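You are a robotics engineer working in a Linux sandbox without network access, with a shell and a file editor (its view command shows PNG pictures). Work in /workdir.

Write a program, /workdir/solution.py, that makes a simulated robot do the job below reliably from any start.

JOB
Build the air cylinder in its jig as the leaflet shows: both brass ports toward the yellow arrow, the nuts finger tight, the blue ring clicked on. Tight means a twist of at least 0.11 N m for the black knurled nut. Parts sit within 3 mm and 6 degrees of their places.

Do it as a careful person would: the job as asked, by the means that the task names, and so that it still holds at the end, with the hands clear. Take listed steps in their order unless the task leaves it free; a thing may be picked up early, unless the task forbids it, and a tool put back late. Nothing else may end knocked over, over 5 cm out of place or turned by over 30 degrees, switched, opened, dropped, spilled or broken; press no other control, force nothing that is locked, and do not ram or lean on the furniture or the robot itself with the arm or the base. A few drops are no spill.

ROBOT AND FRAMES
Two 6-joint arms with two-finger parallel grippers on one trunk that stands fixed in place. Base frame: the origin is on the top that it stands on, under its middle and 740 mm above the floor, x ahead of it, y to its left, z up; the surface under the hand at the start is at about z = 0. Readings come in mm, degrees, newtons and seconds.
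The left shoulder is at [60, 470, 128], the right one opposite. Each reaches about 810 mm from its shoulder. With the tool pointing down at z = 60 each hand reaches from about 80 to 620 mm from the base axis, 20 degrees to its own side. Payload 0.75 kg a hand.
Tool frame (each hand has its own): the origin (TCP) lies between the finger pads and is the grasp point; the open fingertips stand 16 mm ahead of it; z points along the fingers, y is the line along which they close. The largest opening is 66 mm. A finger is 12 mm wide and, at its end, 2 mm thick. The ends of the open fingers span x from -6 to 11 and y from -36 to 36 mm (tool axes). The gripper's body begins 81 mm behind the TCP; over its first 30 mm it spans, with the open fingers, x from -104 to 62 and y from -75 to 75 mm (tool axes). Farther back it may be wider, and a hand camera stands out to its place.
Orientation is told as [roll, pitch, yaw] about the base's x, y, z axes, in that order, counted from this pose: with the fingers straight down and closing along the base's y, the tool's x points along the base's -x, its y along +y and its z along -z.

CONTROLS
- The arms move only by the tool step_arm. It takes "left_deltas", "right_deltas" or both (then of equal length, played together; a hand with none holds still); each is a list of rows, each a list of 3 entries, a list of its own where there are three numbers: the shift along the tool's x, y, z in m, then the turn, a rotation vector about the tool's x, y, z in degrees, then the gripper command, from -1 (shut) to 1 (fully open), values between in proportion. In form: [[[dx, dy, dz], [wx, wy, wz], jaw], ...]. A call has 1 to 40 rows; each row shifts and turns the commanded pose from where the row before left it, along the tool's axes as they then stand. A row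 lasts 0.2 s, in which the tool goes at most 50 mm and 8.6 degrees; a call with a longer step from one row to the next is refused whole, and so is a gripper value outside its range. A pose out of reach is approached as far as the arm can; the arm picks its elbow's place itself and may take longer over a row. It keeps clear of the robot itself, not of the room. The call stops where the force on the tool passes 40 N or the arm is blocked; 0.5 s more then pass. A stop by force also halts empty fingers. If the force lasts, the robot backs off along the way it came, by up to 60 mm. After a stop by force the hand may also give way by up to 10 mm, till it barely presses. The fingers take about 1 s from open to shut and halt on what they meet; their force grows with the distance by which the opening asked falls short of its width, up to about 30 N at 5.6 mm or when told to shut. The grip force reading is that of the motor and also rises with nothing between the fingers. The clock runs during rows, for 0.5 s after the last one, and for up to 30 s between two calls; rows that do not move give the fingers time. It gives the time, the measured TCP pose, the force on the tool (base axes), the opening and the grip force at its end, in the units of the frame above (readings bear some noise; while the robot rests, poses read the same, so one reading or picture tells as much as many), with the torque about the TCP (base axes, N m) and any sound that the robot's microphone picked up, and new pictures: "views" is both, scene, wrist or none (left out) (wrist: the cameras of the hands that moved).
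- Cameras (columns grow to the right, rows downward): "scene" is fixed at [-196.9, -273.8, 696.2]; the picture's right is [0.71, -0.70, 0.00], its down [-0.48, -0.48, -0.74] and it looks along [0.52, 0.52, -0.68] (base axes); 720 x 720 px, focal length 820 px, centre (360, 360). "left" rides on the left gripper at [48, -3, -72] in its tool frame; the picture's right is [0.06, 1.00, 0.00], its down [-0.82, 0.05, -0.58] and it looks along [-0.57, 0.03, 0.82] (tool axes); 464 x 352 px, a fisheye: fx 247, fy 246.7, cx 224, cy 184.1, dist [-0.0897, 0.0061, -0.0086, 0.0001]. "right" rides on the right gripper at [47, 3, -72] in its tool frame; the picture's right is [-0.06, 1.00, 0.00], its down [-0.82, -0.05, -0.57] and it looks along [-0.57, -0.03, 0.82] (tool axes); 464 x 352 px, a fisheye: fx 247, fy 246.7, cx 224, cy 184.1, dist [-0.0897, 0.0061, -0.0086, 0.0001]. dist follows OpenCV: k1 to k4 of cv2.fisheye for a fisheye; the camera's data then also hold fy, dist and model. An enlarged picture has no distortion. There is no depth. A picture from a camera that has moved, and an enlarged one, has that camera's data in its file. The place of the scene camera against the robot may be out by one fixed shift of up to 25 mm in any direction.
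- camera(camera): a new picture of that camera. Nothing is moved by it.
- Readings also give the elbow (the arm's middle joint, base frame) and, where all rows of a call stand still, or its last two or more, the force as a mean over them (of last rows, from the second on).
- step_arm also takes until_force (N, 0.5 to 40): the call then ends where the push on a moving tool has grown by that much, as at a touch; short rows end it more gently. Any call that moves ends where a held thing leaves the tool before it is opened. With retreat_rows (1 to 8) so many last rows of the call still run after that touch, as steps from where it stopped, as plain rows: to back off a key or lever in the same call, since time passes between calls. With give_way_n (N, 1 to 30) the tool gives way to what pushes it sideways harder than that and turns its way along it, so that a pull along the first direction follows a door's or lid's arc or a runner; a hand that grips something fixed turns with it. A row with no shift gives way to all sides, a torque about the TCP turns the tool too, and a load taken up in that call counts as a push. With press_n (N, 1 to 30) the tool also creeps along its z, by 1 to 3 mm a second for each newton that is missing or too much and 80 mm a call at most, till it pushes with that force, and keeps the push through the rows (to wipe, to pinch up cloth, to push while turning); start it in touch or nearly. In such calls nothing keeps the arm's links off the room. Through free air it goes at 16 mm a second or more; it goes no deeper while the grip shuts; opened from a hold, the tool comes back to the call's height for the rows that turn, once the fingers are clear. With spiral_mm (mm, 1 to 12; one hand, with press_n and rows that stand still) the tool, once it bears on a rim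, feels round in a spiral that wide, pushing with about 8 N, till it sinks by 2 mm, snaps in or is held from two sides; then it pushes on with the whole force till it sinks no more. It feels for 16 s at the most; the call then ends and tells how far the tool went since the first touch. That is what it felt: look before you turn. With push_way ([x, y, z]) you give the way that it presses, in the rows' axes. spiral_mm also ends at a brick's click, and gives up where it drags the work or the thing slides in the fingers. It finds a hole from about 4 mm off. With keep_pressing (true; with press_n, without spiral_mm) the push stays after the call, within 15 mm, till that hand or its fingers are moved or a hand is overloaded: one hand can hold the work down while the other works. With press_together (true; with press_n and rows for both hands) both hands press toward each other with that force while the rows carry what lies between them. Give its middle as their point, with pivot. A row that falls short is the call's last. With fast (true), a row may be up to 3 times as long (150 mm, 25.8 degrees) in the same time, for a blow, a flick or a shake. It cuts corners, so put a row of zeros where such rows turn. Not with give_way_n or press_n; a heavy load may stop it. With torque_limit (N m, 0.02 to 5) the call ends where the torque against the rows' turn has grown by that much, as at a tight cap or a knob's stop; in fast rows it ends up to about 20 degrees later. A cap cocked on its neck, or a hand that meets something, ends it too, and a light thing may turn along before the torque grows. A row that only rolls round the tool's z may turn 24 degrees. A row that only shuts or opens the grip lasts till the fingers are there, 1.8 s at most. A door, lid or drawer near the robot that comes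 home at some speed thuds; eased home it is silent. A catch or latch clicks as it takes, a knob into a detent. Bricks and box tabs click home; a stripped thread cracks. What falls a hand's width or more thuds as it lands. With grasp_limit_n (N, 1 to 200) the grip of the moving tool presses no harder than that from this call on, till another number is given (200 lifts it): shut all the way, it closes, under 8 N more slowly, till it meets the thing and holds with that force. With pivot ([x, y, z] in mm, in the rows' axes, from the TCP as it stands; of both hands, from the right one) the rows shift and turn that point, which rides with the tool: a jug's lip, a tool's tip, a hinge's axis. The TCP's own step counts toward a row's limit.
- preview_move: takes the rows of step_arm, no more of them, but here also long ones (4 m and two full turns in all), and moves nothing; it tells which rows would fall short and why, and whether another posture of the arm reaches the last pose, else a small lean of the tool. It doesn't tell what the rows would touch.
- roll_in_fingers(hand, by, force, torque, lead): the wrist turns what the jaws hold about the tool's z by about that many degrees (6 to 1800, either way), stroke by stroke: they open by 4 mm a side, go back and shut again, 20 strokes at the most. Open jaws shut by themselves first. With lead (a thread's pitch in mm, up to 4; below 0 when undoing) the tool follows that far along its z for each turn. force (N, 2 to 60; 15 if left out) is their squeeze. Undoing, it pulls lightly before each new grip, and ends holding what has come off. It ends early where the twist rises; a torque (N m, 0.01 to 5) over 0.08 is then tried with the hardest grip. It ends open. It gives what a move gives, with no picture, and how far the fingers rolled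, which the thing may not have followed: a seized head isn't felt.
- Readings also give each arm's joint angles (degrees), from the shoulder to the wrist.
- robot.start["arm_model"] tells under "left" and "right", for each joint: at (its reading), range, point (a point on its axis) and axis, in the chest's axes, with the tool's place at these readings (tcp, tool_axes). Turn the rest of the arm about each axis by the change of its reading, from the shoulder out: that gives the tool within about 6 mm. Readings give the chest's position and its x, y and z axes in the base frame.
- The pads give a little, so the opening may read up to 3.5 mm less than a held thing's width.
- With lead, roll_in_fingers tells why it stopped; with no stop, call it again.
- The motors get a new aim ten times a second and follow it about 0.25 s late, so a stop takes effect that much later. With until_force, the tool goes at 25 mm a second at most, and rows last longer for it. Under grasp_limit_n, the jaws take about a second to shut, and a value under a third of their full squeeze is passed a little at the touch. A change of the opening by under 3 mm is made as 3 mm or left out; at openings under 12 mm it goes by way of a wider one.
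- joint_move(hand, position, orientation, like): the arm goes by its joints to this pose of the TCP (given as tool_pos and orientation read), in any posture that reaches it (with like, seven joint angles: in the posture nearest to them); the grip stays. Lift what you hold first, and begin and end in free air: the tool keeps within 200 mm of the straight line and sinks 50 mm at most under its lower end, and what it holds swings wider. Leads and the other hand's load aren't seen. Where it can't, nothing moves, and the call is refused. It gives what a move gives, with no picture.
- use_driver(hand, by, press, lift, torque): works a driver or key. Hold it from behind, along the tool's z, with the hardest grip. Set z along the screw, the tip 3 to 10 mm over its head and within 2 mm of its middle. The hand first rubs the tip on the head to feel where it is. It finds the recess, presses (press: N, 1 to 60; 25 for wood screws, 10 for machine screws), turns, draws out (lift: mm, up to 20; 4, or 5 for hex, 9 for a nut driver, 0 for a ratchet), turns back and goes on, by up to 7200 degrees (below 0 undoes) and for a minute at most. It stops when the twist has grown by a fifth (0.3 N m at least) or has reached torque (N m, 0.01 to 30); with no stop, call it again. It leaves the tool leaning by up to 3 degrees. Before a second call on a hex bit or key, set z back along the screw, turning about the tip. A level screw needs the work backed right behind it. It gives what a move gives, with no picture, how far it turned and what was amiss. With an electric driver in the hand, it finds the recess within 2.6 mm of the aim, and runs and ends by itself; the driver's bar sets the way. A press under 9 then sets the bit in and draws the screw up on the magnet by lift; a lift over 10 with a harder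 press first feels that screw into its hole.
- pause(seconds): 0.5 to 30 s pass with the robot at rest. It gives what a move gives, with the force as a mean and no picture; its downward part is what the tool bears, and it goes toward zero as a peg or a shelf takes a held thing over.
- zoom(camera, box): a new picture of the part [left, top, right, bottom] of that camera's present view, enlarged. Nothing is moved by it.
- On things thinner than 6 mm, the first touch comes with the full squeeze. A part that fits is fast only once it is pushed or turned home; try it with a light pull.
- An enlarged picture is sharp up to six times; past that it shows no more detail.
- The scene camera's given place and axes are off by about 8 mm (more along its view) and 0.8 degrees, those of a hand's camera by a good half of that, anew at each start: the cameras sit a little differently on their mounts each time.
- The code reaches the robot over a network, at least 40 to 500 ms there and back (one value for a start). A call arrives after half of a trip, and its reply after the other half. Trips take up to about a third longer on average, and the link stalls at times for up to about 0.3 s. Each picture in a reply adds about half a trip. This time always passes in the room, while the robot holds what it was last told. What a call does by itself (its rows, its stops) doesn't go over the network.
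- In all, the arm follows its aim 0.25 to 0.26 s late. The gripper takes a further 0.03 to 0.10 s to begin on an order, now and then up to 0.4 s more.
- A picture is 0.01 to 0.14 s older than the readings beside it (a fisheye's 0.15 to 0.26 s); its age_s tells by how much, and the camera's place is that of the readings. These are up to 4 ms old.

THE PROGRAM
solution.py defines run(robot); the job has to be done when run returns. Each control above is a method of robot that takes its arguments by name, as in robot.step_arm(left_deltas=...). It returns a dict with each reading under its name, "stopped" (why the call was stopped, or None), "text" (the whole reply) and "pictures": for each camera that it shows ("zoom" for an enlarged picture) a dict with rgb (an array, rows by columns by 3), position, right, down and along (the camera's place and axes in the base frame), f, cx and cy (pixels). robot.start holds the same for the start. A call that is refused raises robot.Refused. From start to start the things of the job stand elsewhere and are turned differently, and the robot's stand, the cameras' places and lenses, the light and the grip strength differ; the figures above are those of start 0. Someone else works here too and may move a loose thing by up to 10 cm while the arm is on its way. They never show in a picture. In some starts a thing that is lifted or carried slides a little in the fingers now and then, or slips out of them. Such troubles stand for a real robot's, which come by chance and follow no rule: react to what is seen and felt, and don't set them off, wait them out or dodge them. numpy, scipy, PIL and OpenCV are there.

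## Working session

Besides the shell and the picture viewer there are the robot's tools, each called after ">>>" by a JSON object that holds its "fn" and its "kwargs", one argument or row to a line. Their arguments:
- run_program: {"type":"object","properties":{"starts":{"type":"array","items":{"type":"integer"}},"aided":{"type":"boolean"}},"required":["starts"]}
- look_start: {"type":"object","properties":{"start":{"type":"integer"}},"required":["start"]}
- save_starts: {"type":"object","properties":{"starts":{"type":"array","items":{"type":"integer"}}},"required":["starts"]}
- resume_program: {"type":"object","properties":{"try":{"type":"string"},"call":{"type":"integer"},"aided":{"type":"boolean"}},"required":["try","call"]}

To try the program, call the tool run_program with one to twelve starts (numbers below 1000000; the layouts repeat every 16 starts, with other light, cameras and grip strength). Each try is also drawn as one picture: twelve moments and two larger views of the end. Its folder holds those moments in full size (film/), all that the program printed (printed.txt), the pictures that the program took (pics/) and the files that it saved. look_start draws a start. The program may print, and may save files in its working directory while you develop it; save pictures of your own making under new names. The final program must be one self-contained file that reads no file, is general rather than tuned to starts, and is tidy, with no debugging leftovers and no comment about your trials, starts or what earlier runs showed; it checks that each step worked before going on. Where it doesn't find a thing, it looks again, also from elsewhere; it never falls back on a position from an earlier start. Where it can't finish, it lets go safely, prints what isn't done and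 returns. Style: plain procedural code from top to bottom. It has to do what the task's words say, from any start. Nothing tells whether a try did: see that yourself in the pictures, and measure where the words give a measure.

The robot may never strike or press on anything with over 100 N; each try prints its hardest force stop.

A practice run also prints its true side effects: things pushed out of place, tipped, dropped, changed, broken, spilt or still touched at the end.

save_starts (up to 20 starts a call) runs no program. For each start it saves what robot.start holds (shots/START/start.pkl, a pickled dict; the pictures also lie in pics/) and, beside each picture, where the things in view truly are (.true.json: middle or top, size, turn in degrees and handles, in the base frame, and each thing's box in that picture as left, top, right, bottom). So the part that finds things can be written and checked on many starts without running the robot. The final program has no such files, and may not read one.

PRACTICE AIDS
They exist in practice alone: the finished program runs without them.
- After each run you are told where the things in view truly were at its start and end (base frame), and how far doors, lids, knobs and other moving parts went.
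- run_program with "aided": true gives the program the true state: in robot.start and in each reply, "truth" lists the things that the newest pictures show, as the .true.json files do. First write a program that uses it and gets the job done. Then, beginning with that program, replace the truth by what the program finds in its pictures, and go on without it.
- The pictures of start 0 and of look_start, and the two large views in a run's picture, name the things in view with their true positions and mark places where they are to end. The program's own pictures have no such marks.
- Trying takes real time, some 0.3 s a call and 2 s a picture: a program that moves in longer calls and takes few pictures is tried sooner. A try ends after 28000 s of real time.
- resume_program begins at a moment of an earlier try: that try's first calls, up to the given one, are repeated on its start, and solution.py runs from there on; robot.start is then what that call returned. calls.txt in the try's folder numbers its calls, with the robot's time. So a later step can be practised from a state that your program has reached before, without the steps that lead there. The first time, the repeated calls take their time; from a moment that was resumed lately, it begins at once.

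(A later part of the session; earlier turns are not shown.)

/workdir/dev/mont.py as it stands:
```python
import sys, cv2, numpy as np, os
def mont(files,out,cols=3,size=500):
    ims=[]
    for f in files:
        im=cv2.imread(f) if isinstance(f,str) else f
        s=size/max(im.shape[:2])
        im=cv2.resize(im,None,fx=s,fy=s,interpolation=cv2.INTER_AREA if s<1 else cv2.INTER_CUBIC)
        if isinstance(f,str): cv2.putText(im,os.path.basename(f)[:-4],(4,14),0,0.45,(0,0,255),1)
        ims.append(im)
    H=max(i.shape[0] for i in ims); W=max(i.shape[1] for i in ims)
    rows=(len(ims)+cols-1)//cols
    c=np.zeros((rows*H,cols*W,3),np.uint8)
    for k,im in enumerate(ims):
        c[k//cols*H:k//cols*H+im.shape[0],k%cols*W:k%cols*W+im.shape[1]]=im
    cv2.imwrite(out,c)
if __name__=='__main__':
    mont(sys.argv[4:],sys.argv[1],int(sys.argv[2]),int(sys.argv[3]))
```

```bash
cd /workdir; cat src/g_survey.py src/h_plan.py
```

```text
# ---------------------------------------------------------------- finding the things

ROWS = {"left": (120, 280, 440), "right": (-40, -200)}
COLUMNS, TILE = (120, 300, 480), 105
KINDS = ("end cap", "barrel", "piston", "front cap", "ring", "nut")
FACE = {"end cap": (12, 29), "barrel": (21.7, 64), "piston": (14, 17), "front cap": (21, 29),
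        "nut": (5.7, 16), "ring": (11, 9)}      # radius and height of a circle on each part's upper face
PORT_HEIGHT = {"end cap": 14, "front cap": 17}
SURE = .55                                      # the share of a part's edges that must be found


def look_down_at(robot, hand, x, y):
    """Brings the camera over a spot of the top; gives False where it cannot get there."""
    side = -1 if hand == "left" else 1
    outward = np.arctan2(y - SHOULDER[hand][1], x - SHOULDER[hand][0])
    pose = vantage(hand, np.array([x, y + 20 * side, 0.0]), 250, wrap(side * np.pi / 2 - outward) / DEG)
    if pose is not None:
        make_way(robot, hand)
        travel(robot, hand, pose)
    return pose is not None


def wide_picture(robot, hand):
    return enlarge(robot, hand, 110, 0, 340, 230)


def strip_pictures(robot, hand, xs, y):
    """Pictures of the top round these spots, and a wide one."""
    tiles = [grid([x - TILE, x + TILE], [y - TILE, y + TILE], [0]) for x in xs]
    return [photograph(robot, hand, tile) for tile in tiles] + [wide_picture(robot, hand)]


def learn_arm(robot, hand):
    """Calibrates an arm by looking at the jig from several sides, and at its own fingers."""
    for view in ((0, 0, 0), (110, 0, 0), (-110, 0, 0), (-40, 22, -80), (0, 22, 0), (40, 22, 80)):
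        pose = vantage(hand, WORLD["jig"][:3, 3], 215, *view)
        if pose is not None:
            travel(robot, hand, pose)
            measure_jig(robot, hand)
    if sum(sight[0] == hand for sight in SIGHTS) < 3:
        raise Trouble(f"the {hand} camera cannot make out the jig")
    for gap in (20, WIDEST):
        measure_fingers(robot, hand, gap)


def first_look(robot):
    """Finds the jig, calibrates both arms and gives pictures of the whole top."""
    for hand in HANDS:
        unbend(robot, hand)
    for x, y in ((260, 170), (300, 50), (200, 120), (300, 320)):
        if WORLD["jig"] is None and look_down_at(robot, "left", x, y):
            find_jig(robot, "left", wide_picture(robot, "left"))
    if WORLD["jig"] is None:
        raise Trouble("the jig is nowhere to be seen")
    pictures = []
    for hand in HANDS:
        make_way(robot, hand)
        learn_arm(robot, hand)
        for y in ROWS[hand]:
            if look_down_at(robot, hand, COLUMNS[1], y):
                if abs(y - WORLD["jig"][1, 3]) > 100:
                    measure_jig(robot, hand)
                pictures += strip_pictures(robot, hand, COLUMNS, y)
    return [locate(picture) for picture in pictures]


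def second_look(robot):
    """Pictures of the whole top from between the places of the first look."""
    pictures = []
    for hand in reversed(HANDS):
        for y in np.add(ROWS[hand], -80):
            if look_down_at(robot, hand, COLUMNS[1] - 40, y):
                pictures += strip_pictures(robot, hand, COLUMNS, y)
    return pictures


def map_leaflet(pictures):
    """Notes for each y where the green top ends at the leaflet's foot."""
    green = np.any([shows(picture, "green", TABLE) & in_view(picture, TABLE) for picture in pictures], axis=0)
    green = cv2.morphologyEx(green.reshape(len(TABLE_X), -1).astype(np.uint8), cv2.MORPH_OPEN, np.ones((5, 5)))
    ends = np.maximum((green * TABLE_X[:, None]).max(0), 380).astype(np.float32)[None]
    ends = cv2.morphologyEx(ends, cv2.MORPH_CLOSE, np.ones((1, 41)))
    WORLD["leaflet"] = cv2.erode(ends, np.ones((1, 5)))[0]


def open_top():
    """For each spot of the top, whether a part could stand there."""
    beside = np.abs(carry(inv(WORLD["jig"]), TABLE)[:, :2]) - PLATE
    free = (beside.max(1) > 3) & (TABLE[:, 0] < np.interp(TABLE[:, 1], TABLE_Y, WORLD["leaflet"]))
    for x, y, _, radius, _, _ in ROOM["rounds"]:
        free &= np.hypot(TABLE[:, 0] - x, TABLE[:, 1] - y) > radius - 15
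    return free


def map_clutter(pictures):
    """Notes how far each spot is from the low things that are neither the jig nor a part."""
    things = standing()
    seen = np.array([in_view(picture, TABLE, things) for picture in pictures])
    green = np.array([shows(picture, "green", TABLE) for picture in pictures])
    clutter = seen.any(0) & ~(seen & green).any(0) & open_top()
    for solid, pose in things[1:]:
        clutter &= norm(TABLE - pose[:3, 3], axis=1) > np.abs(solid["edges"][:, :2]).max() * 1.3 + 4
    clutter = cv2.morphologyEx(clutter.reshape(len(TABLE_X), -1).astype(np.uint8), cv2.MORPH_OPEN, np.ones((7, 7)))
    WORLD["clutter"] = 3 * cv2.distanceTransform(1 - clutter, cv2.DIST_L2, 5) - 2


def has_colour(kind, pose, picture, others):
    """Whether the part's upper face has its colour in the picture."""
    radius, height = FACE[kind]
    points = carry(pose, circle(radius, height, 24)[:, :3])
    points = points[in_view(picture, points, [(SHAPES[kind], pose), *others])]
    if len(points) < 6:
        return False
    share = {colour: shows(picture, colour, points).mean() for colour in colours(picture)}
    if kind == "ring":
        return share["blue"] > .5
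    if kind == "nut":
        return share["dark"] > .6
    return share["bare"] + share["blue"] + share["yellow"] < .5


def measure(kind, guess, picture, level, height, others):
    """A standing part's pose in a picture, within so many mm of guess, and how well it fits (0 to 1)."""
    solid, square = SHAPES[kind], kind.endswith("cap")
    pose = seek(solid, guess, picture, level, height, (-8, -4, 0, 4, 8) if square else (0,), others)
    pose, share, _ = fit(solid, pose, [picture], doubts(4, 1.5 + height / 2, .3, 6 * square), others, reach=2)
    return pose, share


def clearest(kind, pose, pictures, others):
    """The pictures that show most of a part standing at pose, best first."""
    def worth(picture):
        edges = seen_edges(SHAPES[kind], pose, picture["eye"], (picture["fingers"], *others))
        count = inside(picture, project(picture, carry(pose, edges[:, :3]))).sum()
        return count * (picture["f"] / norm(pose[:3, 3] - picture["eye"])) ** .3
    return sorted((picture for picture in pictures if worth(picture) > 20), key=worth, reverse=True)


def hunt(kind, pictures, free):
    """The poses at which the pictures show such a part on the free spots, the surest first."""
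    solid, others = SHAPES[kind], standing()
    for other, pose in others[1:]:
        free = free & (norm(TABLE - pose[:3, 3], axis=1) > other["edges"][:, 0].max() + solid["edges"][:, 0].max() - 4)
    spots = TABLE[free]
    tops = spots + [0, 0, FACE[kind][1]]
    seen = np.array([in_view(picture, tops, others) for picture in pictures])
    bare = np.array([shows(picture, "bare", tops) for picture in pictures]) & seen
    likely = seen.sum(0) > bare.sum(0) * (0 if kind == "ring" else 2)
    if kind == "ring":
        blue = np.any([shows(picture, "blue", tops) for picture in pictures], axis=0)
        likely &= norm(spots[:, None] - spots[blue][::3], axis=2).min(1, initial=99) < 12
    spots, seen = spots[likely], seen[:, likely]
    yaws = np.arange(0, 90, 10) * DEG if kind.endswith("cap") else [0]
    total, count = np.zeros((2, len(yaws), len(spots)))
    blocks = (spots // 60) @ [100, 1, 0]
    for block, (k, yaw) in itertools.product(np.unique(blocks), enumerate(yaws)):
        here = blocks == block
        for picture, views in zip(pictures, seen):
            if views[here].any():
                merit, number = likeness(solid, turn(2, yaw), spots[here], picture, 3, others)
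                total[k, here] += merit * views[here]
                count[k, here] += number * views[here]
    merits = total / (count + 30)
    found = []
    for _ in range(8 if kind == "nut" else 3):
        if not merits.size or merits.max() < .1:
            break
        k, index = np.unravel_index(merits.argmax(), merits.shape)
        guess = at(*spots[index], yaws[k])
        views = clearest(kind, guess, pictures, others)[:2]
        tries = [measure(kind, guess, picture, 4, 0, others) for picture in views]
        tries = [(pose, share * has_colour(kind, pose, view, others)) for (pose, share), view in zip(tries, views)]
        pose, share = max(tries, key=lambda result: result[1], default=(guess, 0))
        dev_print("   hunt", kind, spots[index][:2], "merit", merits.max().round(2), "share", np.round([t[1] for t in tries], 2))  #dev
        if share > SURE and merits.max() > .18:
            found.append((share + merits.max(), at(*pose[:2, 3], 0, yaw_of(pose))))
        merits[:, norm(spots - spots[index], axis=1) < 15] = 0
    return [pose for _, pose in sorted(found, key=lambda result: -result[0])]


def find_port(part, pictures):
    """Turns a cap's frame so that its brass port is toward -x, if the pictures show the port."""
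    patch = grid([-29.5, -31], np.arange(-6, 6.1, 1.5), PORT_HEIGHT[part["kind"]] + np.arange(-6, 6.1, 1.5))
    others, counts = standing(), []
    for k in range(4):
        points = carry(part["pose"] @ turn(2, k * np.pi / 2), patch)
        counts.append(max((shows(picture, "yellow", points) & in_view(picture, points, others)).sum()
                          for picture in pictures))
    dev_print("   port", part["kind"], np.array(counts))  #dev
    if max(counts) >= 10 + 3 * sorted(counts)[-2]:
        part.update(pose=part["pose"] @ turn(2, np.argmax(counts) * np.pi / 2), port=True)


def lost_parts():
    return [part for part in WORLD["parts"] if part["state"] == "lost"]


def find_parts(pictures, free):
    """Gives a pose to the lost parts that the pictures show on the free spots."""
    found = []
    for kind in KINDS:
        missing = [part for part in lost_parts() if part["kind"] == kind]
        for part, pose in zip(missing, hunt(kind, pictures, free) if missing and pictures else []):
            part.update(pose=pose, state="loose", port=not kind.endswith("cap"))
            found.append(part)
    for part in found:
        if not part["port"]:
            find_port(part, pictures)
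    dev_print("found", [(p["kind"], *p["pose"][:2, 3].astype(int).tolist(), p["port"]) for p in found], "lost", [p["kind"] for p in lost_parts()])  #dev


def survey(robot):
    """Finds the jig, the parts and what else stands on the top."""
    pictures = first_look(robot)
    DEV["ids"] = [p["id"] for p in pictures]  #dev
    WORLD["work"] = raised(WORLD["jig"], PLATE_TOP)
    map_leaflet(pictures)
    find_parts(pictures, open_top())
    if lost_parts():
        more = second_look(robot)
        find_parts(more, open_top())
        pictures += more
    map_clutter(pictures)


def nearer_hand(pose):
    return "left" if pose[1, 3] > 0 else "right"


def search(robot, part):
    """Looks for a lost part, first round its last place and then all over the top."""
    DEV["tag"] = "search " + part["kind"]  #dev
    if part["pose"] is not None:
        hand, (x, y), pictures = nearer_hand(part["pose"]), part["pose"][:2, 3], []
        for row in (y - 65, y + 65):
            if look_down_at(robot, hand, np.clip(x, 170, 380), row):
                pictures += strip_pictures(robot, hand, (x - 65, x + 65), row)
        find_parts(pictures, open_top() & (norm(TABLE[:, :2] - [x, y], axis=1) < 170))
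    if part["state"] == "lost":
        find_parts(second_look(robot), open_top())
    if part["state"] == "lost":
        raise Trouble(f"the {part['kind']} is nowhere to be seen")


def part_picture(robot, hand, kind, pose, margin=8):
    return photograph(robot, hand, around(pose, WIDE[kind] + margin, 0, min(TALL[kind], 90)))


def seek_port(robot, part):
    """Looks at a cap from one side after another till its port shows."""
    hand = nearer_hand(part["pose"])
    for corner in CORNERS:
        x, y, _ = carry(part["pose"], [*np.multiply(corner, 80), 0])
        if not part["port"] and look_down_at(robot, hand, np.clip(x, 130, 420), y):
            find_port(part, [part_picture(robot, hand, part["kind"], part["pose"])])
    if not part["port"]:
        part["state"] = "lost"
        raise Trouble(f"the port of the {part['kind']} does not show")
# ---------------------------------------------------------------- choosing hands and grasps

# For each part: where the fingers take it (how far aside of its axis, and how high), its width
# there, the opening to come with, and the directions (degrees) from which it can be taken.
GRASPS = {"end cap": (ROD_OUT, 62, 50, 66, (0, 90, 180, 270)), "barrel": (0, 54, 46, 62, (0,)),
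          "piston": (0, 92, 16, 36, (0,)), "front cap": (0, 16, 58, 66, (0, 180)),
          "nut": (0, 9, 16, 28, (0,)), "ring": (0, 7.5, 26, 38, (0,))}
PAD = at(2.5, 0, 9)     # where the fingers hold, in the tool frame
LEANS = (0, 10, -10, 20, -20, 30, -30)
EASY = 42               # the comfort of a way with ample room and reach at both ends


def holds(kind, leans):
    """The poses of the tool in a part's frame at which it can hold the part, with their costs, cheapest first."""
    aside, height, _, _, bearings = GRASPS[kind]
    shifts = ((0, 0), (3, 0), (3, 3)) if kind in ("nut", "ring") else ((0, 0),)
    found = []
    for lean, bearing, side, (x, z) in itertools.product(leans, bearings, (1, -1) if aside else (1,), shifts):
        hold = turn(2, bearing * DEG) @ at(-side * aside, 0, height) @ turn(1, lean * DEG) @ DOWN @ inv(PAD @ at(x))
        hold = raised(hold, z + max(0, 1.5 - carry(hold, [[-1, 0, 16], [10, 0, 16]])[:, 2].min()))
        if distance(carry(hold, BODY), SHAPES[kind]) > 8:
            found.append((hold, .2 * abs(lean) + .5 * (bearing != 0) + 2 * (side < 0) + x + z))
    return sorted(found, key=lambda item: item[1])


def turns(kind, pose):
    """The poses that are all the same for a part at pose."""
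    return [pose] if kind.endswith("cap") else [pose @ turn(2, k * 15 * DEG) for k in range(24)]


def comfort(hand, tool, lift, swing, points, things):
    """How good a pose is for working at, for rising by lift and rolling by swing; None if it will not do."""
    joints = [joints_for(hand, pose) for pose in (tool, raised(tool, lift))]
    if any(q is None for q in joints):
        return None
    spare = min(np.r_[q - JOINT_LOW, JOINT_HIGH - q, JOINT_HIGH[5] - abs(q[5]) - swing].min() for q in joints) / DEG
    bend = min(q[2] for q in joints) / DEG
    if spare < 4 or bend < 33:
        return None
    room = clearance(carry(tool, points), things)
    return None if room < .3 else 6 * np.log(min(room, 12)) + min(bend, 55) / 8 - abs(joints[0][5]) / 2


def best_of(hand, hold, poses, rise, swing, points, things):
    """The comfort and the pose of the best of a part's poses; rise is the height its foot must reach."""
    scores = [(comfort(hand, pose @ hold, rise - pose[2, 3], swing, points, things), pose) for pose in poses]
    return max((score for score in scores if score[0] is not None), key=lambda score: score[0], default=None)


def hover_lift(kind, hold):
    """How far a hand must rise from its hold for the fingertips to be well over the part."""
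    return TALL[kind] + 14 - carry(hold, [4, 0, 16])[2]


def plan(part, start, goals, rise, leans=LEANS, swing=0.0):
    """The best way to take a part from start to one of the goal poses, or None.

    Gives the hand, the tool's pose in the part's frame and the part's poses at both ends.
    """
    kind, things, ways = part["kind"], standing(part), []
    width, opening = GRASPS[kind][2:4]
    taking, leaving = (np.vstack([finger_points(gap), BODY]) for gap in (opening, min(width + 8, WIDEST)))
    for (hold, cost), hand in itertools.product(holds(kind, leans), HANDS):
        if ways and max(way[0] for way in ways) > EASY - cost:
            break
        first = best_of(hand, hold, turns(kind, start), start[2, 3] + hover_lift(kind, hold), 0, taking, things)
        last = first and best_of(hand, hold, goals, rise, swing, leaving, things)
        if last:
            ways.append((first[0] + last[0] - cost, hand, hold, first[1], last[1]))
    return max(ways, key=lambda way: way[0])[1:] if ways else None


def free_spots(part, near):
    """Roomy spots of the top for setting a part down, the handiest first."""
    spots = grid(np.arange(110, 420, 30), np.arange(-150, 400, 30), [5])
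    things, rim = standing(part), circle(WIDE[part["kind"]], 0, 8)[:, :3]
    room = np.array([clearance(spot + rim, things) for spot in spots])
    cost = norm(spots[:, :2] - near[:2, 3], axis=1) / 12 - room.clip(max=55)
    return [at(*spots[k, :2]) for k in np.argsort(cost) if room[k] > 12]


def plan_relay(part, *task):
    """A way to a spot of the top from which the part can be taken on as plan would for this task."""
    kind = part["kind"]
    for spot in free_spots(part, WORLD["jig"])[:20]:
        for yaw in (0, 90, 45, 135, 180, 270) if kind.endswith("cap") else (0,):
            pose = spot @ turn(2, yaw * DEG)
            way = plan(part, pose, *task) and plan(part, part["pose"], turns(kind, pose), 25)
            if way:
                return way
    raise Trouble(f"no hand can get at the {kind}")
```

```bash
cd /workdir; cat src/i_handle.py src/j_build.py src/k_finish.py src/l_run.py src/dev_hooks.py; cat dev/x_guard.py dev/build.py
```

```text
# ---------------------------------------------------------------- taking and leaving parts

def sight_part(robot, hand, part, level, height):
    """Measures a loose part again; one that is not there any more counts as lost."""
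    picture = part_picture(robot, hand, part["kind"], part["pose"], level)
    pose, share = measure(part["kind"], part["pose"], picture, level, height, standing(part))
    dev_print("   sight", part["kind"], picture["id"], round(share, 2), offset(pose, part["pose"])[:3].round(1), (offset(pose, part["pose"])[3:] / DEG).round(1))  #dev
    if share < SURE - .1:
        part["state"] = "lost"
        raise Trouble(f"the {part['kind']} is not where it was")
    part["pose"] = at(*pose[:3, 3], yaw_of(pose))


def pick_up(robot, hand, part, hold):
    kind, arm = part["kind"], ARM[hand]
    width, opening = GRASPS[kind][2:4]
    DEV["tag"] = "pick " + kind  #dev
    make_way(robot, hand)
    set_jaws(robot, hand, opening)
    lift = hover_lift(kind, hold)
    travel(robot, hand, raised(part["pose"] @ hold, lift + 5))
    sight_part(robot, hand, part, 10, 4)
    settle(robot, hand, raised(part["pose"] @ hold, lift), 1.5, 3)
    glide(robot, hand, raised(part["pose"] @ hold, 3))
    sight_part(robot, hand, part, 4, 2)
    settle(robot, hand, part["pose"] @ hold, .9, 1)
    in_hand = inv(tool_pose(hand)) @ part["pose"]
    in_hand[1, 3] = 0
    set_jaws(robot, hand, 0)
    dev_print("picked", kind, "gap", arm["gap"], "in hand", offset(in_hand, inv(hold))[:3].round(1), "grip", DEV["reply"][hand + "_grasp_force"])  #dev
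    if not width - 5 < arm["gap"] < width + 2:
        raise Trouble(f"the fingers did not close on the {kind}")
    part.update({"state": "held", "in hand": in_hand, "gap": arm["gap"]})
    arm["held"] = part
    glide(robot, hand, raised(tool_pose(hand), 25))


def sight_in_hand(picture, part, others):
    """Measures how a held part sits in the fingers, where it may have slid or swung."""
    solid, tool = SHAPES[part["kind"]], picture["tool"]
    swung = [tool @ PAD @ turn(1, angle * DEG) @ inv(PAD) @ part["in hand"] for angle in range(-12, 13, 3)]
    shifts = grid(np.arange(-6, 6.1), [0], np.arange(-4, 15.1)) @ tool[:3, :3].T
    doubt = np.array([2.5, .3, 2.5, .7 * DEG, 5 * DEG, 1.5 * DEG * part["kind"].endswith("cap")])
    results = [fit(solid, guess, [picture], doubt, others, 2.5, inv(guess) @ tool @ PAD)
               for guess in (tool @ part["in hand"], likeliest(solid, swung, shifts, picture, 1, others))]
    pose, share, _ = results[int(results[1][1] > results[0][1] + .08)]
    change = offset(inv(tool) @ pose, part["in hand"])  #dev
    dev_print("   in hand", part["kind"], picture["id"], round(results[0][1], 2), round(results[1][1], 2), change[:3].round(2), (change[3:] / DEG).round(1), "gap", picture["gap"])  #dev
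    if share < .35:
        raise Trouble(f"the {part['kind']} cannot be made out in the fingers")
    part["in hand"] = inv(tool) @ pose


def rise(robot, hand):
    """Lifts the open fingers clear of what stands round them."""
    tool = tool_pose(hand)
    tips = carry(tool, [4, 0, 16])
    tops = [pose[2, 3] + solid["edges"][:, 2].max() for solid, pose in standing() if norm(pose[:2, 3] - tips[:2]) < 60]
    clear = highest(hand, tool, tool[2, 3] + max(tops, default=20) + 12 - tips[2])
    if clear is not None:
        glide(robot, hand, true_pose(hand, clear))


def let_go(robot, hand):
    relax(robot, hand)
    ARM[hand]["held"] = None
    set_jaws(robot, hand, min(ARM[hand]["gap"] + 10, WIDEST))


def set_down(robot, hand, part, spot):
    DEV["tag"] = "set down " + part["kind"]  #dev
    travel(robot, hand, raised(spot @ inv(part["in hand"]), 25), 25)
    sight_in_hand(part_picture(robot, hand, part["kind"], tool_pose(hand) @ part["in hand"]), part, standing())
    glide(robot, hand, raised(spot @ inv(part["in hand"]), -5), 4)
    pose = tool_pose(hand) @ part["in hand"]
    part.update(state="loose", pose=at(*pose[:2, 3], 0, yaw_of(pose)))
    let_go(robot, hand)
    rise(robot, hand)


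def recover(robot):
    """After a mishap, sets down what is still held and takes the hands clear."""
    take_readings(robot.pause(seconds=1.5))
    for hand in HANDS:
        arm, part = ARM[hand], ARM[hand]["held"]
        if part and arm["gap"] < part["gap"] - 6.5:
            part.update(state="lost", pose=tool_pose(hand) @ part["in hand"])
            arm["held"] = None
        elif part:
            pose = tool_pose(hand) @ part["in hand"]
            spots = [at(*spot[:2, 3], 0, yaw_of(pose)) for spot in free_spots(part, pose)]
            spots = [spot for spot in spots if joints_for(hand, spot @ inv(part["in hand"])) is not None]
            relax(robot, hand)
            set_down(robot, hand, part, spots[0])
        elif arm["opening"] == 0 and arm["gap"] > 3:
            let_go(robot, hand)
        rise(robot, hand)
# ---------------------------------------------------------------- putting the parts on

# Heights over the end cap's foot: where each part's foot ends, where it first comes to rest, and
# the narrow places that it passes on its way there, from the top down.
CAP_TOP = CAP_THICK + BARREL_LONG + CAP_THICK
SEAT = {"end cap": 0, "barrel": CAP_THICK, "piston": CAP_THICK + SPIGOT, "front cap": CAP_THICK + BARREL_LONG - SPIGOT,
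        "nut": CAP_TOP, "ring": CAP_TOP + 3}
REST = dict(SEAT, nut=ROD_TOP - 2, ring=SEAT["ring"] + 1)
PISTON_TOP = SEAT["piston"] + PISTON_LONG
NARROWS = {"end cap": (8,), "barrel": (ROD_TOP, CAP_THICK + SPIGOT), "piston": (ROD_TOP, CAP_THICK + BARREL_LONG),
           "front cap": (PISTON_TOP, ROD_TOP - SPIGOT), "nut": (ROD_TOP,), "ring": (PISTON_TOP, PISTON_TOP - 20)}
STROKE = 71.4 * DEG     # as far as the fingers can roll beside the piston rod


def fitted(kind=None):
    return [part for part in WORLD["parts"] if part["state"] == "fitted" and kind in (None, part["kind"])]


def work_shape(but=None):
    """What has been built so far as one shape in the end cap's frame; at first, the jig."""
    pieces = [(SHAPES[part["kind"]], raised(part["seat"], part["proud"])) for part in fitted() if part is not but]
    pieces = pieces or [(SHAPES["jig"], at(z=-PLATE_TOP))]

    def uprights(name):
        return [(*carry(pose, [*item[:2], 0])[:2], *item[2:-2], *(item[-2:] + pose[2, 3]))
                for solid, pose in pieces for item in solid[name]]

    return shape([moved(pose, solid["edges"]) for solid, pose in pieces], uprights("tubes"),
                 [planes @ inv(pose) for solid, pose in pieces for planes in solid["blocks"]], uprights("rounds"))


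def sight_work(picture, work, height, part, place):
    """The work's pose as this picture shows it past the part at place, measured best at the given height."""
    solid = work_shape(part)
    others = [(SHAPES[loose["kind"]], loose["pose"]) for loose in WORLD["parts"] if loose["state"] == "loose"]
    others.append((SHAPES[part["kind"]], place))
    results = [fit(solid, guess, [picture], doubts(2.5, 2, .3, 1), others, 2.5, at(z=height))
               for guess in (work, seek(solid, work, picture, 6, 4, others=others))]
    pose, share, _ = results[int(results[1][1] > results[0][1] + .05)]
    change = offset(pose @ at(z=height), work @ at(z=height))  #dev
    dev_print("   work", picture["id"], round(results[0][1], 2), round(results[1][1], 2), change[:3].round(2), (change[3:] / DEG).round(1))  #dev
    if share < .35:
        raise Trouble("the work cannot be made out")
    return pose


def work_picture(robot, hand, kind, place, work, height):
    """A picture of a part at place and of the work up to a height."""
    reach, top = (70, 60) if kind == "end cap" else (42, TALL[kind])
    return photograph(robot, hand, np.vstack([around(place, WIDE[kind] + 4, 0, top),
                                              around(work, reach, max(height - 50, 0), height)]))


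def over(seat, height):
    return raised(seat, height - seat[2, 3])


def sight_held(robot, hand, part, work, height):
    """The work's pose as seen now, and how far the held part's foot is from a height over its seat."""
    picture = work_picture(robot, hand, part["kind"], tool_pose(hand) @ part["in hand"], work, height)
    sight_in_hand(picture, part, [(work_shape(), work)])
    held = picture["tool"] @ part["in hand"]
    work = sight_work(picture, work, height, part, held)
    miss = offset(held, work @ over(part["seat"], height))
    dev_print("  held", part["kind"], height, miss[:3].round(2), (miss[3:] / DEG).round(1), "Fz", ARM[hand]["push"])  #dev
    return work, miss


def line_up(robot, hand, part, work, miss, height, level):
    """Brings a held part's foot, now off by miss, to a height right over its seat; gives the work's pose."""
    for _ in range(3):
        if norm(miss[:2]) < level and abs(miss[2]) < 3 and norm(miss[3:]) < 1.5 * DEG:
            break
        goal = work @ over(part["seat"], height) @ inv(part["in hand"])
        if norm(miss[:3]) > 5 or norm(miss[3:]) > 2 * DEG:
            glide(robot, hand, goal, 4)
        settle(robot, hand, goal, .8 * level, 1.5, part["in hand"][:3, 3])
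        if norm(miss[:2]) < 3 and norm(miss[3:]) < 3 * DEG:
            break
        work, miss = sight_held(robot, hand, part, work, height)
    return work


def sink(robot, hand, part, work, height, push, allowed):
    """Lowers a held part's foot to within allowed mm of a height, stirring it where it catches.

    Gives the work's pose as last seen and how far the part is off.
    """
    for stir in (0, 1.5, 3):
        goal = work @ over(part["seat"], height - push - 1.5 * stir) @ inv(part["in hand"])
        joints = way_to(hand, goal, 3 if push else 6)
        if stir:
            round_about = [joints_for(hand, at(*point[:3]) @ goal) for point in circle(stir, 0, 8)]
            joints += [q for q in round_about * 2 if q is not None] + joints[-1:]
        follow(robot, hand, joints)
        work, miss = sight_held(robot, hand, part, work, height)
        if miss[2] < allowed:
            return work, miss
    raise Trouble(f"the {part['kind']} is caught on its way down")


def insert(robot, hand, part):
    """Carries a held part over the work and down till it rests; gives the work's pose."""
    kind, work = part["kind"], WORLD["work"]
    DEV["tag"] = "insert " + kind  #dev
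    first = NARROWS[kind][0]
    travel(robot, hand, work @ over(part["seat"], first + 16) @ inv(part["in hand"]), 25)
    work, miss = sight_held(robot, hand, part, work, first + 10)
    work = line_up(robot, hand, part, work, miss, first + 10, 2)
    for height in NARROWS[kind]:
        work, miss = sink(robot, hand, part, work, height + 4, 0, 6)
        work = line_up(robot, hand, part, work, miss, height + 4, .8 if height == NARROWS[kind][-1] else 1.6)
    work = sink(robot, hand, part, work, REST[kind], 3, 1.1 if kind == "nut" else 2)[0]
    if kind == "nut":
        for angle in (STROKE / 2, -STROKE / 2):
            glide(robot, hand, work @ over(part["seat"], REST[kind] - 1.5) @ turn(2, angle) @ inv(part["in hand"]))
    return work


def sight_fitted(robot, hand, part, work):
    """Measures how proud of its seat a part stands; gives the work's pose."""
    kind, solid = part["kind"], SHAPES[part["kind"]]
    place = raised(part["seat"], part["proud"])
    picture = work_picture(robot, hand, kind, work @ place, work, SEAT[kind])
    work = sight_work(picture, work, SEAT[kind], part, work @ place)
    others, centred = [(work_shape(part), work)], kind in ("nut", "ring")
    shifts = grid([0], [0], np.arange(-1, 8, .5))
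    pose = likeliest(solid, [work @ part["seat"]], shifts, picture, .5, others)
    doubt = doubts(.2, 3, .3, 0) if centred else doubts(1, 3, 1.5, 2 * kind.endswith("cap"))
    pose, share, _ = fit(solid, pose, [picture], doubt, others, 1.5)
    miss = offset(inv(work) @ pose, part["seat"])
    dev_print("  fitted", kind, picture["id"], round(share, 2), miss[:3].round(2), (miss[3:] / DEG).round(1), dev_truth(kind, pose))  #dev
    if share < .35 or norm(miss[:2]) > 3 or miss[2] > REST[kind] - SEAT[kind] + 2.8 or norm(miss[3:]) > 5 * DEG:
        part.update(state="loose" if share > SURE else "lost", pose=at(*pose[:3, 3], yaw_of(pose)))
        raise Trouble(f"the {kind} is not in its place")
    part["proud"] = miss[2] * centred
    return work


def seats(kind):
    """The poses on the work that a part may take; the fingers must pass the rods and nuts there."""
    if kind == "nut":
        free = [rod for rod in RODS if all(norm(nut["seat"][:2, 3] - rod) > 5 for nut in fitted("nut"))]
        return [at(x, y, SEAT[kind], np.arctan2(y, x) + yaw) for x, y in free for yaw in (0, np.pi)]
    return turns(kind, at(z=SEAT[kind]))[::6 if kind == "ring" else 1]


def task(kind):
    """What plan needs to know of a part's way to the work: goals, rise, leans and swing."""
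    goals, height = [WORLD["work"] @ seat for seat in seats(kind)], PLATE_TOP + NARROWS[kind][0] + 20
    return (goals, height, (0,), .6 * STROKE) if kind == "nut" else (goals, height, LEANS, 0)


def relay(robot, part):
    """Moves a part to a spot from which it can go straight to the work."""
    hand, hold, part["pose"], spot = plan_relay(part, *task(part["kind"]))
    dev_print("relay", part["kind"], hand, "lean", round(180 - tilt_of(hold) / DEG), spot[:2, 3])  #dev
    pick_up(robot, hand, part, hold)
    set_down(robot, hand, part, spot)


def put_on(robot, part):
    """Fetches a part, by way of a handier spot if need be, and leaves it on the work."""
    kind = part["kind"]
    way = plan(part, part["pose"], *task(kind))
    if way is None:
        relay(robot, part)
        way = plan(part, part["pose"], *task(kind))
    if way is None:
        raise Trouble(f"no hand can bring the {kind} to its place")
    hand, hold, part["pose"], goal = way
    dev_print("plan", kind, hand, "lean", round(180 - tilt_of(hold) / DEG), "yaw", round(yaw_of(goal @ hold @ DOWN) / DEG))  #dev
    part.update(hand=hand, seat=inv(WORLD["work"]) @ goal, proud=REST[kind] - SEAT[kind])
    pick_up(robot, hand, part, hold)
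    work = insert(robot, hand, part)
    part.update(state="fitted", pose=WORLD["work"] @ raised(part["seat"], part["proud"]))
    let_go(robot, hand)
    if kind != "nut":
        rise(robot, hand)
    DEV["tag"] = "check " + kind  #dev
    return sight_fitted(robot, hand, part, work)
# ---------------------------------------------------------------- turning the nuts, clicking the ring

PITCH, TIGHT = 1.0, .11         # mm a turn, N m
AROUND_NUT, ON_NUT = 23, 13     # openings: clear of a nut, and holding it lightly
NUT_PAD = at(3.8, 0, 9)         # the middle of the pads, where a hard grip does not squeeze a nut out


def come_over(robot, part, opening):
    """Brings the open fingers over a fitted part; gives the work's pose."""
    hand = part["hand"]
    make_way(robot, hand)
    set_jaws(robot, hand, opening)
    tool = over(part["seat"], PISTON_TOP + 8) @ DOWN @ inv(at(4, 0, 16))
    travel(robot, hand, WORLD["work"] @ tool)
    work = sight_fitted(robot, hand, part, WORLD["work"])
    settle(robot, hand, work @ tool, 1.8, 3)
    return work


def straddle(robot, part, work, back, pad):
    """Sets the open fingers round a nut, turned back by an angle."""
    tool = work @ raised(part["seat"], part["proud"] + 11) @ turn(2, back) @ DOWN @ inv(pad)
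    glide(robot, part["hand"], tool, 5)
    settle(robot, part["hand"], tool, 1, 1.5)


def run_down(robot, part, work):
    """Spins a nut down its thread with a light grip."""
    hand = part["hand"]
    DEV["tag"] = "run down"  #dev
    for _ in range(7):
        before = part["proud"]
        if before < .5:
            break
        straddle(robot, part, work, STROKE / 2, PAD)
        count = min(10, int(before / PITCH * 2 * np.pi / STROKE) + 2)
        start = ARM[hand]["command"]
        end = start @ turn(2, STROKE)
        command(robot, hand, [start, end, end, start] * count, [ON_NUT, ON_NUT, AROUND_NUT, AROUND_NUT] * count)
        work = sight_fitted(robot, hand, part, work)
        if before < 1.2:
            break
    else:
        part["state"] = "loose"
        raise Trouble("a nut does not take its thread")
    part["pose"] = WORLD["work"] @ part["seat"]
    rise(robot, hand)


def hard_stroke(robot, hand, opening):
    """Rolls the fingers on in small steps; gives the mean twist that the wrist reads."""
    set_jaws(robot, hand, opening)
    if not opening and not 12 < ARM[hand]["gap"] < 18:
        raise Trouble("the fingers did not close on a nut")
    twists = []
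    for _ in range(6):
        command(robot, hand, [ARM[hand]["command"] @ NUT_PAD @ turn(2, 8 * DEG) @ inv(NUT_PAD)])
        twists.append(ARM[hand]["torque"])
    dev_print("   stroke", opening, twists, "gap", ARM[hand]["gap"], "grip", DEV["reply"][hand + "_grasp_force"])  #dev
    set_jaws(robot, hand, AROUND_NUT)
    return np.mean(twists[1:])


def tighten(robot, part):
    """Turns a nut with the hardest grip till three strokes have met the twist that is asked for."""
    hand, met = part["hand"], 0
    DEV["tag"] = "tighten"  #dev
    work = come_over(robot, part, AROUND_NUT + 3)
    straddle(robot, part, work, 24 * DEG, NUT_PAD)
    friction = hard_stroke(robot, hand, AROUND_NUT)
    for _ in range(16):
        work = sight_fitted(robot, hand, part, work)
        straddle(robot, part, work, 24 * DEG, NUT_PAD)
        met += hard_stroke(robot, hand, 0) - friction >= TIGHT
        if met == 3:
            part["done"] = True
            return rise(robot, hand)
    raise Trouble("a nut does not get tight")


def click_on(robot, part):
    """Presses the ring with the fingertips till it has snapped down onto its seat."""
    hand, arm = part["hand"], ARM[part["hand"]]
    DEV["tag"] = "click"  #dev
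    work = come_over(robot, part, 32)
    for force in (25, 29, 33):
        tool = work @ raised(part["seat"], TALL["ring"] + 5) @ DOWN @ inv(at(4.6, 0, 16))
        glide(robot, hand, tool, 5)
        work = sight_fitted(robot, hand, part, work)
        before, tool = part["proud"], work @ raised(part["seat"], TALL["ring"] + 4) @ DOWN @ inv(at(4.6, 0, 16))
        settle(robot, hand, tool, .8, 1.5)
        set_jaws(robot, hand, 19)
        for _ in range(25):
            if arm["push"] > force or tool_pose(hand)[2, 3] < tool[2, 3] - 11:
                break
            command(robot, hand, [raised(arm["command"], -4)] * 2)
            dev_print("   press", arm["push"], (tool_pose(hand) - tool)[:3, 3].round(1))  #dev
        relax(robot, hand)
        glide(robot, hand, tool, 4)
        set_jaws(robot, hand, 32)
        work = sight_fitted(robot, hand, part, work)
        if part["proud"] < max(.4, before - .55):
            part["done"] = True
            return rise(robot, hand)
    raise Trouble("the ring does not click on")
# ---------------------------------------------------------------- the job

def clear_jig(robot, part):
    """Takes a small part away from the jig's edge, where the cylinder would stand in the hand's way."""
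    if part["state"] == "lost":
        search(robot, part)
    if distance(carry(inv(WORLD["jig"]), [part["pose"][:3, 3]]), SHAPES["jig"]) < WIDE[part["kind"]] + 8:
        relay(robot, part)


def fit_part(robot, part):
    """Puts a part on the work, wherever it is now; a nut is also spun down."""
    if part["state"] == "lost":
        search(robot, part)
    if part["state"] == "loose":
        if not part["port"]:
            seek_port(robot, part)
        work = put_on(robot, part)
    else:
        work = come_over(robot, part, GRASPS[part["kind"]][3])
    if part["kind"] == "nut":
        run_down(robot, part, work)
    part["done"] = part["kind"] not in ("nut", "ring")


def fasten(robot, part):
    """Tightens a nut or clicks the ring on."""
    if part["state"] != "fitted":
        fit_part(robot, part)
    if part["kind"] == "nut":
        tighten(robot, part)
    else:
        click_on(robot, part)


def persist(robot, step, part):
    """Does a step with a part, and begins it anew after each mishap."""
    for attempt in range(7):
        try:
            if attempt:
                recover(robot)
            step(robot, part)
            dev_snap(step.__name__ + str([p is part for p in WORLD["parts"]].index(True)))  #dev
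            return
        except Trouble as trouble:
            print(f"{part['kind']}: {trouble}")
            dev_trouble(robot, trouble)  #dev
    raise Trouble(f"the {part['kind']} cannot be fitted")


def run(robot):
    robot = Counted(robot)  #dev
    wake(robot)
    stack = [{"kind": kind} for kind in ("end cap", "barrel", "piston", "front cap")]
    nuts, ring = [{"kind": "nut"} for _ in RODS], {"kind": "ring"}
    WORLD["parts"] = stack + nuts + [ring]
    for part in WORLD["parts"]:
        part.update(state="lost", pose=None, done=False)
    try:
        survey(robot)
        dev_snap("survey")  #dev
        for part in nuts + [ring]:
            persist(robot, clear_jig, part)
        for part in stack + nuts:
            persist(robot, fit_part, part)
        for part in nuts + [ring]:
            persist(robot, fasten, part)
    except Trouble as trouble:
        print(f"Giving up: {trouble}.")
    try:
        recover(robot)
        for hand in HANDS:
            park(robot, hand)
    except Trouble as trouble:
        print(f"The hands are not parked: {trouble}.")
    undone = [part["kind"] for part in WORLD["parts"] if not part["done"]]
    print("Not done: " + ", ".join(undone) + "." if undone else "The cylinder is built.")
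    dev_end(robot)  #dev
SHOTS, DEV = [], {}
np.set_printoptions(suppress=True, linewidth=200)
def dev_print(*a):
    line = f"[{DEV.get('t',0):.0f}] " + " ".join(str(x) for x in a)
    if DEV.get("live"): open("log.txt", "a").write(line + "\n")
    elif not DEV.get("quiet"): print(line)
def dev_marks(pictures):
    for p in pictures:
        if "marks" in p and "id" in p and p["id"] < len(SHOTS): SHOTS[p["id"]].setdefault("marks", []).append(p.pop("marks"))
def dev_call(hand, reply, options):
    if reply["stopped"] or options:
        extra = [l for l in reply["text"].split("\n") if not l.startswith(("left_", "right_", "chest", "time"))]
        dev_print("   call", hand, options, "F", reply[hand + "_contact_force"], "gap", reply[hand + "_finger_gap"], tool_pose(hand)[:3, 3].round(1), " | ".join(extra))
def dev_save(extra=None):
    shots = [dict(s, rgb=cv2.imencode(".png", s["rgb"])[1]) for s in SHOTS]
    pickle.dump(dict(shots=shots, arm=ARM, world=globals().get("WORLD"), dev={k: v for k, v in DEV.items() if k != "reply"}, extra=extra), open("log.pkl", "wb"))
class Counted:
    def __init__(self, robot): self.robot, self.start, self.Refused = robot, robot.start, robot.Refused
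    def __getattr__(self, name):
        f = getattr(self.robot, name)
        def call(**k):
            DEV["calls"] = DEV.get("calls", 0) + 1
            r = f(**k)
            if "truth" in r: DEV["truth"] = r["truth"]
            return r
        return call
def dev_snap(name):
    pickle.dump((ARM, WORLD, SIGHTS, DEV.get("calls")), open(f"snap_{name}.pkl", "wb")); dev_print("SNAP", name, "call", DEV.get("calls"))
def dev_resume(path):
    arm, world, sights, calls = pickle.load(open(path, "rb")); ARM.update(arm); WORLD.update(world); SIGHTS[:] = sights; DEV.update(live=True, calls=calls)
TRUE_NAME = {"end cap": "tie-rod end cap", "barrel": "cylinder barrel", "piston": "piston", "front cap": "front cap", "nut": "black knurled nut", "ring": "blue wiper ring"}
def dev_truth(kind, pose):
    ts = [t for t in DEV.get("truth", []) if t["name"] == TRUE_NAME[kind]]
    t = min(ts, key=lambda t: norm(np.array(t["centre"][:2]) - pose[:2, 3]), default=None)
    return t and (*map(int, t["centre"]), int(t.get("yaw", 0)), t.get("tilt"))
def dev_all(robot):
    if "truth" not in robot.start: return
    r = robot.camera(camera="scene")
    dev_print("   TRUTH", [(t["name"].split()[-1], *map(int, t["centre"]), int(t.get("yaw") or 0), t.get("tilt")) for t in r["truth"] if t["name"] in TRUE_NAME.values()])
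def dev_trouble(robot, trouble):
    dev_print("TROUBLE", DEV.get("tag"), "|", trouble, "| call", DEV.get("calls"))
    dev_all(robot)
def dev_end(robot):
    dev_print("END", [p["kind"] for p in WORLD["parts"] if not p["done"]], "cpu", round(time.process_time()))
    dev_all(robot)
    dev_save(dict(ids=DEV.get("ids"), sights=SIGHTS, start=robot.start))
plain_run = run
def run(robot):
    try:
        plain_run(robot)
    except Exception:
        import traceback
        dev_print("CRASH", traceback.format_exc()); print("CRASH"); dev_save(dict(ids=DEV.get("ids"), sights=SIGHTS, start=robot.start))
"""build.py final | dev [extra.py] : concatenates src/[a-z]_*.py into solution.py"""
import sys, glob, re
def source(mode, extra=None):
    parts=[open(f).read().rstrip('\n') for f in sorted(glob.glob('/workdir/src/[a-z]_*.py'))]
    if mode=='dev':
        parts.append(open('/workdir/src/dev_hooks.py').read())
        if extra: parts.append(open(extra).read())
        return '\n\n\n'.join(parts)
    s='\n\n\n'.join(parts)
    return '\n'.join(l for l in s.split('\n') if not l.rstrip().endswith('#dev'))+'\n'
if __name__=='__main__':
    s=source(sys.argv[1],sys.argv[2] if len(sys.argv)>2 else None); compile(s,'solution.py','exec'); open('/workdir/solution.py','w').write(s); print(len(s.split('\n')),'lines')
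```

View /workdir/start0/pics/000_scene.png

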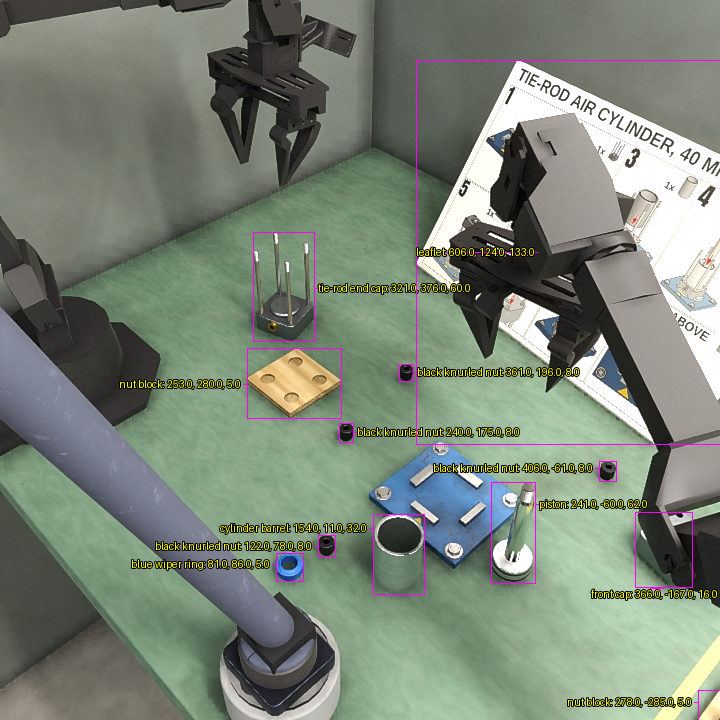

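```bash
cd /workdir; ls runs | tail -40 | tr '\n' ' '; cat dev/off.py dev/t_plan.py dev/shots.py dev/truth.py; cat dev/x_hyst.py; nproc; free -g
```

```text
009_start3 009_start6 009_start7 010_start3 011_start19 012_start3 013_start14 013_start2 013_start4 014_start2 015_start2 016_start2 017_start2 018_start4 019_start4 020_start4 021_start2 022_start2 023_start0 023_start1 023_start10 023_start11 023_start12 023_start13 023_start3 023_start5 023_start6 023_start7 023_start8 023_start9 024_start11 024_start12 024_start3 024_start5 024_start9 025_start3 026_start19 026_start3 026_start5 026_start9 """offline helpers: exec the dev source into this namespace"""
import sys; sys.path.insert(0,'/workdir/dev')
from build import source
from mont import mont
exec(source('dev'))
def rebuild(s,i=None):
    p=dict(s); p.pop('marks',None)
    if p['rgb'].ndim<3: p['rgb']=cv2.imdecode(p['rgb'],1)
    p['log']=cv2.GaussianBlur(np.log(p['rgb'].astype(np.float32)+20),(0,0),.7)
    SHOTS.append({}); p['id']=len(SHOTS)-1
    return locate(p)
def load(run):
    import glob
    L=pickle.load(open(glob.glob(f'/workdir/runs/{run}*/log.pkl')[0] if '/' not in run else run,'rb')); ARM.update(L['arm'])
    if L['world']: WORLD.update(L['world'])
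    return L
def draw(p,marks=None,z=1,text=None):
    rgb=p['rgb'] if p['rgb'].ndim==3 else cv2.imdecode(p['rgb'],1)
    im=cv2.resize(np.ascontiguousarray(rgb[...,::-1]),None,fx=z,fy=z,interpolation=cv2.INTER_CUBIC)
    for px,ok in (marks if marks is not None else SHOTS[p['id']].get('marks',[])[-1:]):
        for (u,v),o in zip(px,ok): cv2.circle(im,(int((u+.5)*z*16-8),int((v+.5)*z*16-8)),14,(255,0,255) if o else (0,0,255),-1,cv2.LINE_AA,4)
    if text: cv2.putText(im,text,(4,16),0,.55,(0,255,255),1,cv2.LINE_AA)
    return im
exec(open('/workdir/dev/off.py').read())
from truth import layout
r=pickle.load(open('shots/3/start.pkl','rb'))
class R: start=r
wake(R); DEV['quiet']=True
JIG={1:(253,-13),2:(253,85),3:(203,35),4:(203,35),10:(203,35),14:(203,35)}
for st in map(int,sys.argv[1:]) if sys.argv[1:] else range(16):
    WORLD['leaflet'][:]=600
    WORLD['jig']=at(*JIG.get(st,(253,37))); WORLD['work']=raised(WORLD['jig'],PLATE_TOP); t=time.time()
    WORLD['parts']=[dict(kind=k,pose=at(*xy,0,st*1.3),state='loose') for k,xy in layout(st)]; out=[]
    for part in WORLD['parts']:
        kind=part['kind']
        task = ([WORLD["work"] @ seat for seat in seats(kind)], PLATE_TOP + NARROWS[kind][0] + 20, (0,) if kind == "nut" else LEANS, .6 * STROKE * (kind == "nut"))
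        way=plan(part,part['pose'],*task); s=''
        if way is None:
            try: w=plan_relay(part,*task)
            except Trouble: out.append(kind+':NONE'); continue
            s=f"{w[0][0]}{round(180-tilt_of(w[1])/DEG)}>{w[3][:2,3].astype(int)}"; part['pose']=w[3]; way=plan(part,part['pose'],*task)
        room=clearance(carry(way[2]@way[1],np.vstack([finger_points(GRASPS[kind][3]),BODY])),standing(part))
        out.append(f"{kind[0]}:{s}{way[0][0]}{round(180-tilt_of(way[1])/DEG)}"+(f"(r{room:.0f})" if room<6 else "")); part.update(state='fitted',pose=way[3],seat=inv(WORLD['work'])@way[3],proud=0)
    print(st,f'{time.time()-t:.0f}s',*out,flush=True)
"""shots.py run id... [-n] : montage of logged shots with the marks of each fit kept (last of each pair)"""
import sys
exec(open('/workdir/dev/off.py').read())
ims=[]; nomarks='-n' in sys.argv
for a in sys.argv[1:]:
    if a=='-n': continue
    if '_' in a: L=load(a+'/' if False else f'/workdir/runs/{a}/log.pkl'); continue
    i=int(a); s=L['shots'][i]; m=s.get('marks',[])
    ims.append(draw(s,[] if nomarks else [m[0],m[-1]] if m else [],text=f"{i} {s.get('tag')}"))
cols=min(4,len(ims)) if len(ims)>6 else min(len(ims),3) if len(ims)!=4 else 2
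while len(ims)%cols: ims.append(np.zeros_like(ims[0]))
cv2.imwrite('/workdir/dev/out.png',np.vstack([np.hstack(ims[k:k+cols]) for k in range(0,len(ims),cols)]))
import json,re
NAMES={'tie-rod end cap':'end cap','cylinder barrel':'barrel','piston':'piston','front cap':'front cap','black knurled nut':'nut','blue wiper ring':'ring'}
LAY="""0 E(321,376) B(154,11) P(241,-60) F(366,-167) n(240,175)(406,-61)(361,196)(122,78) R(81,86); 1 E(251,333) B(322,112) P(323,-109) F(84,-119) n(340,61)(390,200)(271,79)(418,123) R(231,-195); 2 E(394,220) B(173,113) P(392,404) F(354,53) n(315,479)(240,-26)(452,390)(436,85) R(360,-72); 3 E(50,-95) B(146,-66) P(374,186) F(325,88) n(248,-60)(108,15)(368,274)(174,145) R(226,190); 4 E(239,139) B(101,36) P(92,228) F(314,-144) n(338,288)(374,287)(356,231)(321,328) R(148,-84); 5 E(305,418) B(426,3) P(245,-69) F(347,-116) n(319,112)(445,216)(133,258)(362,64) R(391,-199); 6 E(382,37) B(364,-134) P(256,133) F(108,74) n(104,227)(143,356)(366,267)(546,233) R(127,-45); 7 E(375,-86) B(396,26) P(255,423) F(269,-126) n(108,30)(92,192)(237,104)(347,288) R(491,64); 8 E(223,182) B(394,17) P(492,306) F(302,-106) n(254,443)(140,1)(143,320)(355,348) R(173,-121); 9 E(343,59) B(415,-19) P(347,227) F(224,-91) n(248,140)(349,343)(205,206)(289,354) R(184,9); 10 E(71,99) B(349,134) P(117,178) F(196,-192) n(103,237)(313,258)(267,369)(317,-46) R(288,30); 11 E(390,-46) B(293,-156) P(223,388) F(176,-132) n(261,159)(155,42)(142,106)(361,134) R(396,89); 12 E(291,154) B(368,-19) P(84,77) F(427,88) n(346,45)(305,-66)(180,266)(185,205) R(192,-166); 13 E(353,-28) B(272,-213) P(84,233) F(80,-83) n(266,147)(281,-97)(142,232)(286,191) R(339,129); 14 E(186,172) B(288,35) P(365,90) F(304,-104) n(137,114)(281,358)(106,238)(258,211) R(193,-68); 15 E(115,281) B(168,-235) P(333,30) F(195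,-133) n(407,361)(363,131)(222,193)(195,423) R(193,116)"""
def layout(s):
    v=[tuple(map(int,m)) for m in re.findall(r'\((-?\d+),(-?\d+)\)',LAY.split(';')[s%16])]
    return list(zip(['end cap','barrel','piston','front cap']+['nut']*4+['ring'],v))
def both(robot, paths):
    n = max(len(p) for p in paths.values()); kw = {}
    for h, P in paths.items():
        rows = []
        for q in P + [P[-1]] * (n - len(P)):
            T = forward(h, q); s = offset(inv(ARM[h]["command"]) @ T, np.eye(4)); ARM[h]["command"] = T; ARM[h]["c"] = q
            rows.append([(s[:3] / 1000).tolist(), (s[3:] / DEG).tolist(), 1])
        kw[h + "_deltas"] = rows
    r = robot.step_arm(**kw); take_readings(r)
    if r["stopped"]: print(r["stopped"]); raise SystemExit
    return r
def run(robot):
    wake(robot); OUT = []; rng = np.random.default_rng(1)
    unbend(robot, "right")
    def rec(tag, r, aim=None):
        for h in HANDS: OUT.append((tag, h, ARM[h]["c"], ARM[h]["q"], np.r_[r[h + "_contact_force"], r[h + "_torque"]], aim and aim[h]))
    try:
      for post, homes in enumerate((((250, 60, 190), (330, -160, 190)), ((280, 300, 190), (280, -300, 190)))):
        home = {h: inverse(h, at(*p) @ DOWN) for h, p in zip(HANDS, homes)}
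        both(robot, {h: [ARM[h]["q"] + (home[h] - ARM[h]["q"]) * k / 25 for k in range(1, 26)] for h in HANDS})
        for a in [-1, -2] + list(np.arange(-1.8, 2.01, .2)) + list(np.arange(1.8, -2.01, -.2)) + [0]:
            rec(("ramp", post), both(robot, {h: [home[h] + a * DEG * np.array([1, 1, -1, 1, 1, 1])] for h in HANDS}))
        if post: break
        aim = dict(home)
        seqs = {"old": SHIVER, "long": [(-1) ** k * a for k, a in enumerate(np.linspace(1.7, .8, 14))] + [0],
                "slow": [a for k, a in enumerate(np.linspace(1.4, .7, 8)) for a in [(-1) ** k * a] * 2] + [0], "big": (2, -2, 1.7, -1.7, 1.4, -1.4, 1.1, -1.1, 0), "lead": None}
        for rep in range(9):
            for name, seq in seqs.items():
                new = {h: home[h] + rng.uniform(-.8, .8, 6) * DEG for h in HANDS}
                P = {h: [aim[h] + (new[h] - aim[h]) * k / 3 + np.sign(new[h] - aim[h]) * SLACK for k in (1, 2, 3)] + [new[h] + a * SLACK for a in seq or [0]] for h in HANDS}
                aim = new; rec((name, post), both(robot, P), aim)
    except SystemExit: pass
    pickle.dump(OUT, open("log.pkl", "wb"))
2
               total        used        free      shared  buff/cache   available
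Mem:               3           0           3           0           0           3
Swap:              0           0           0
```

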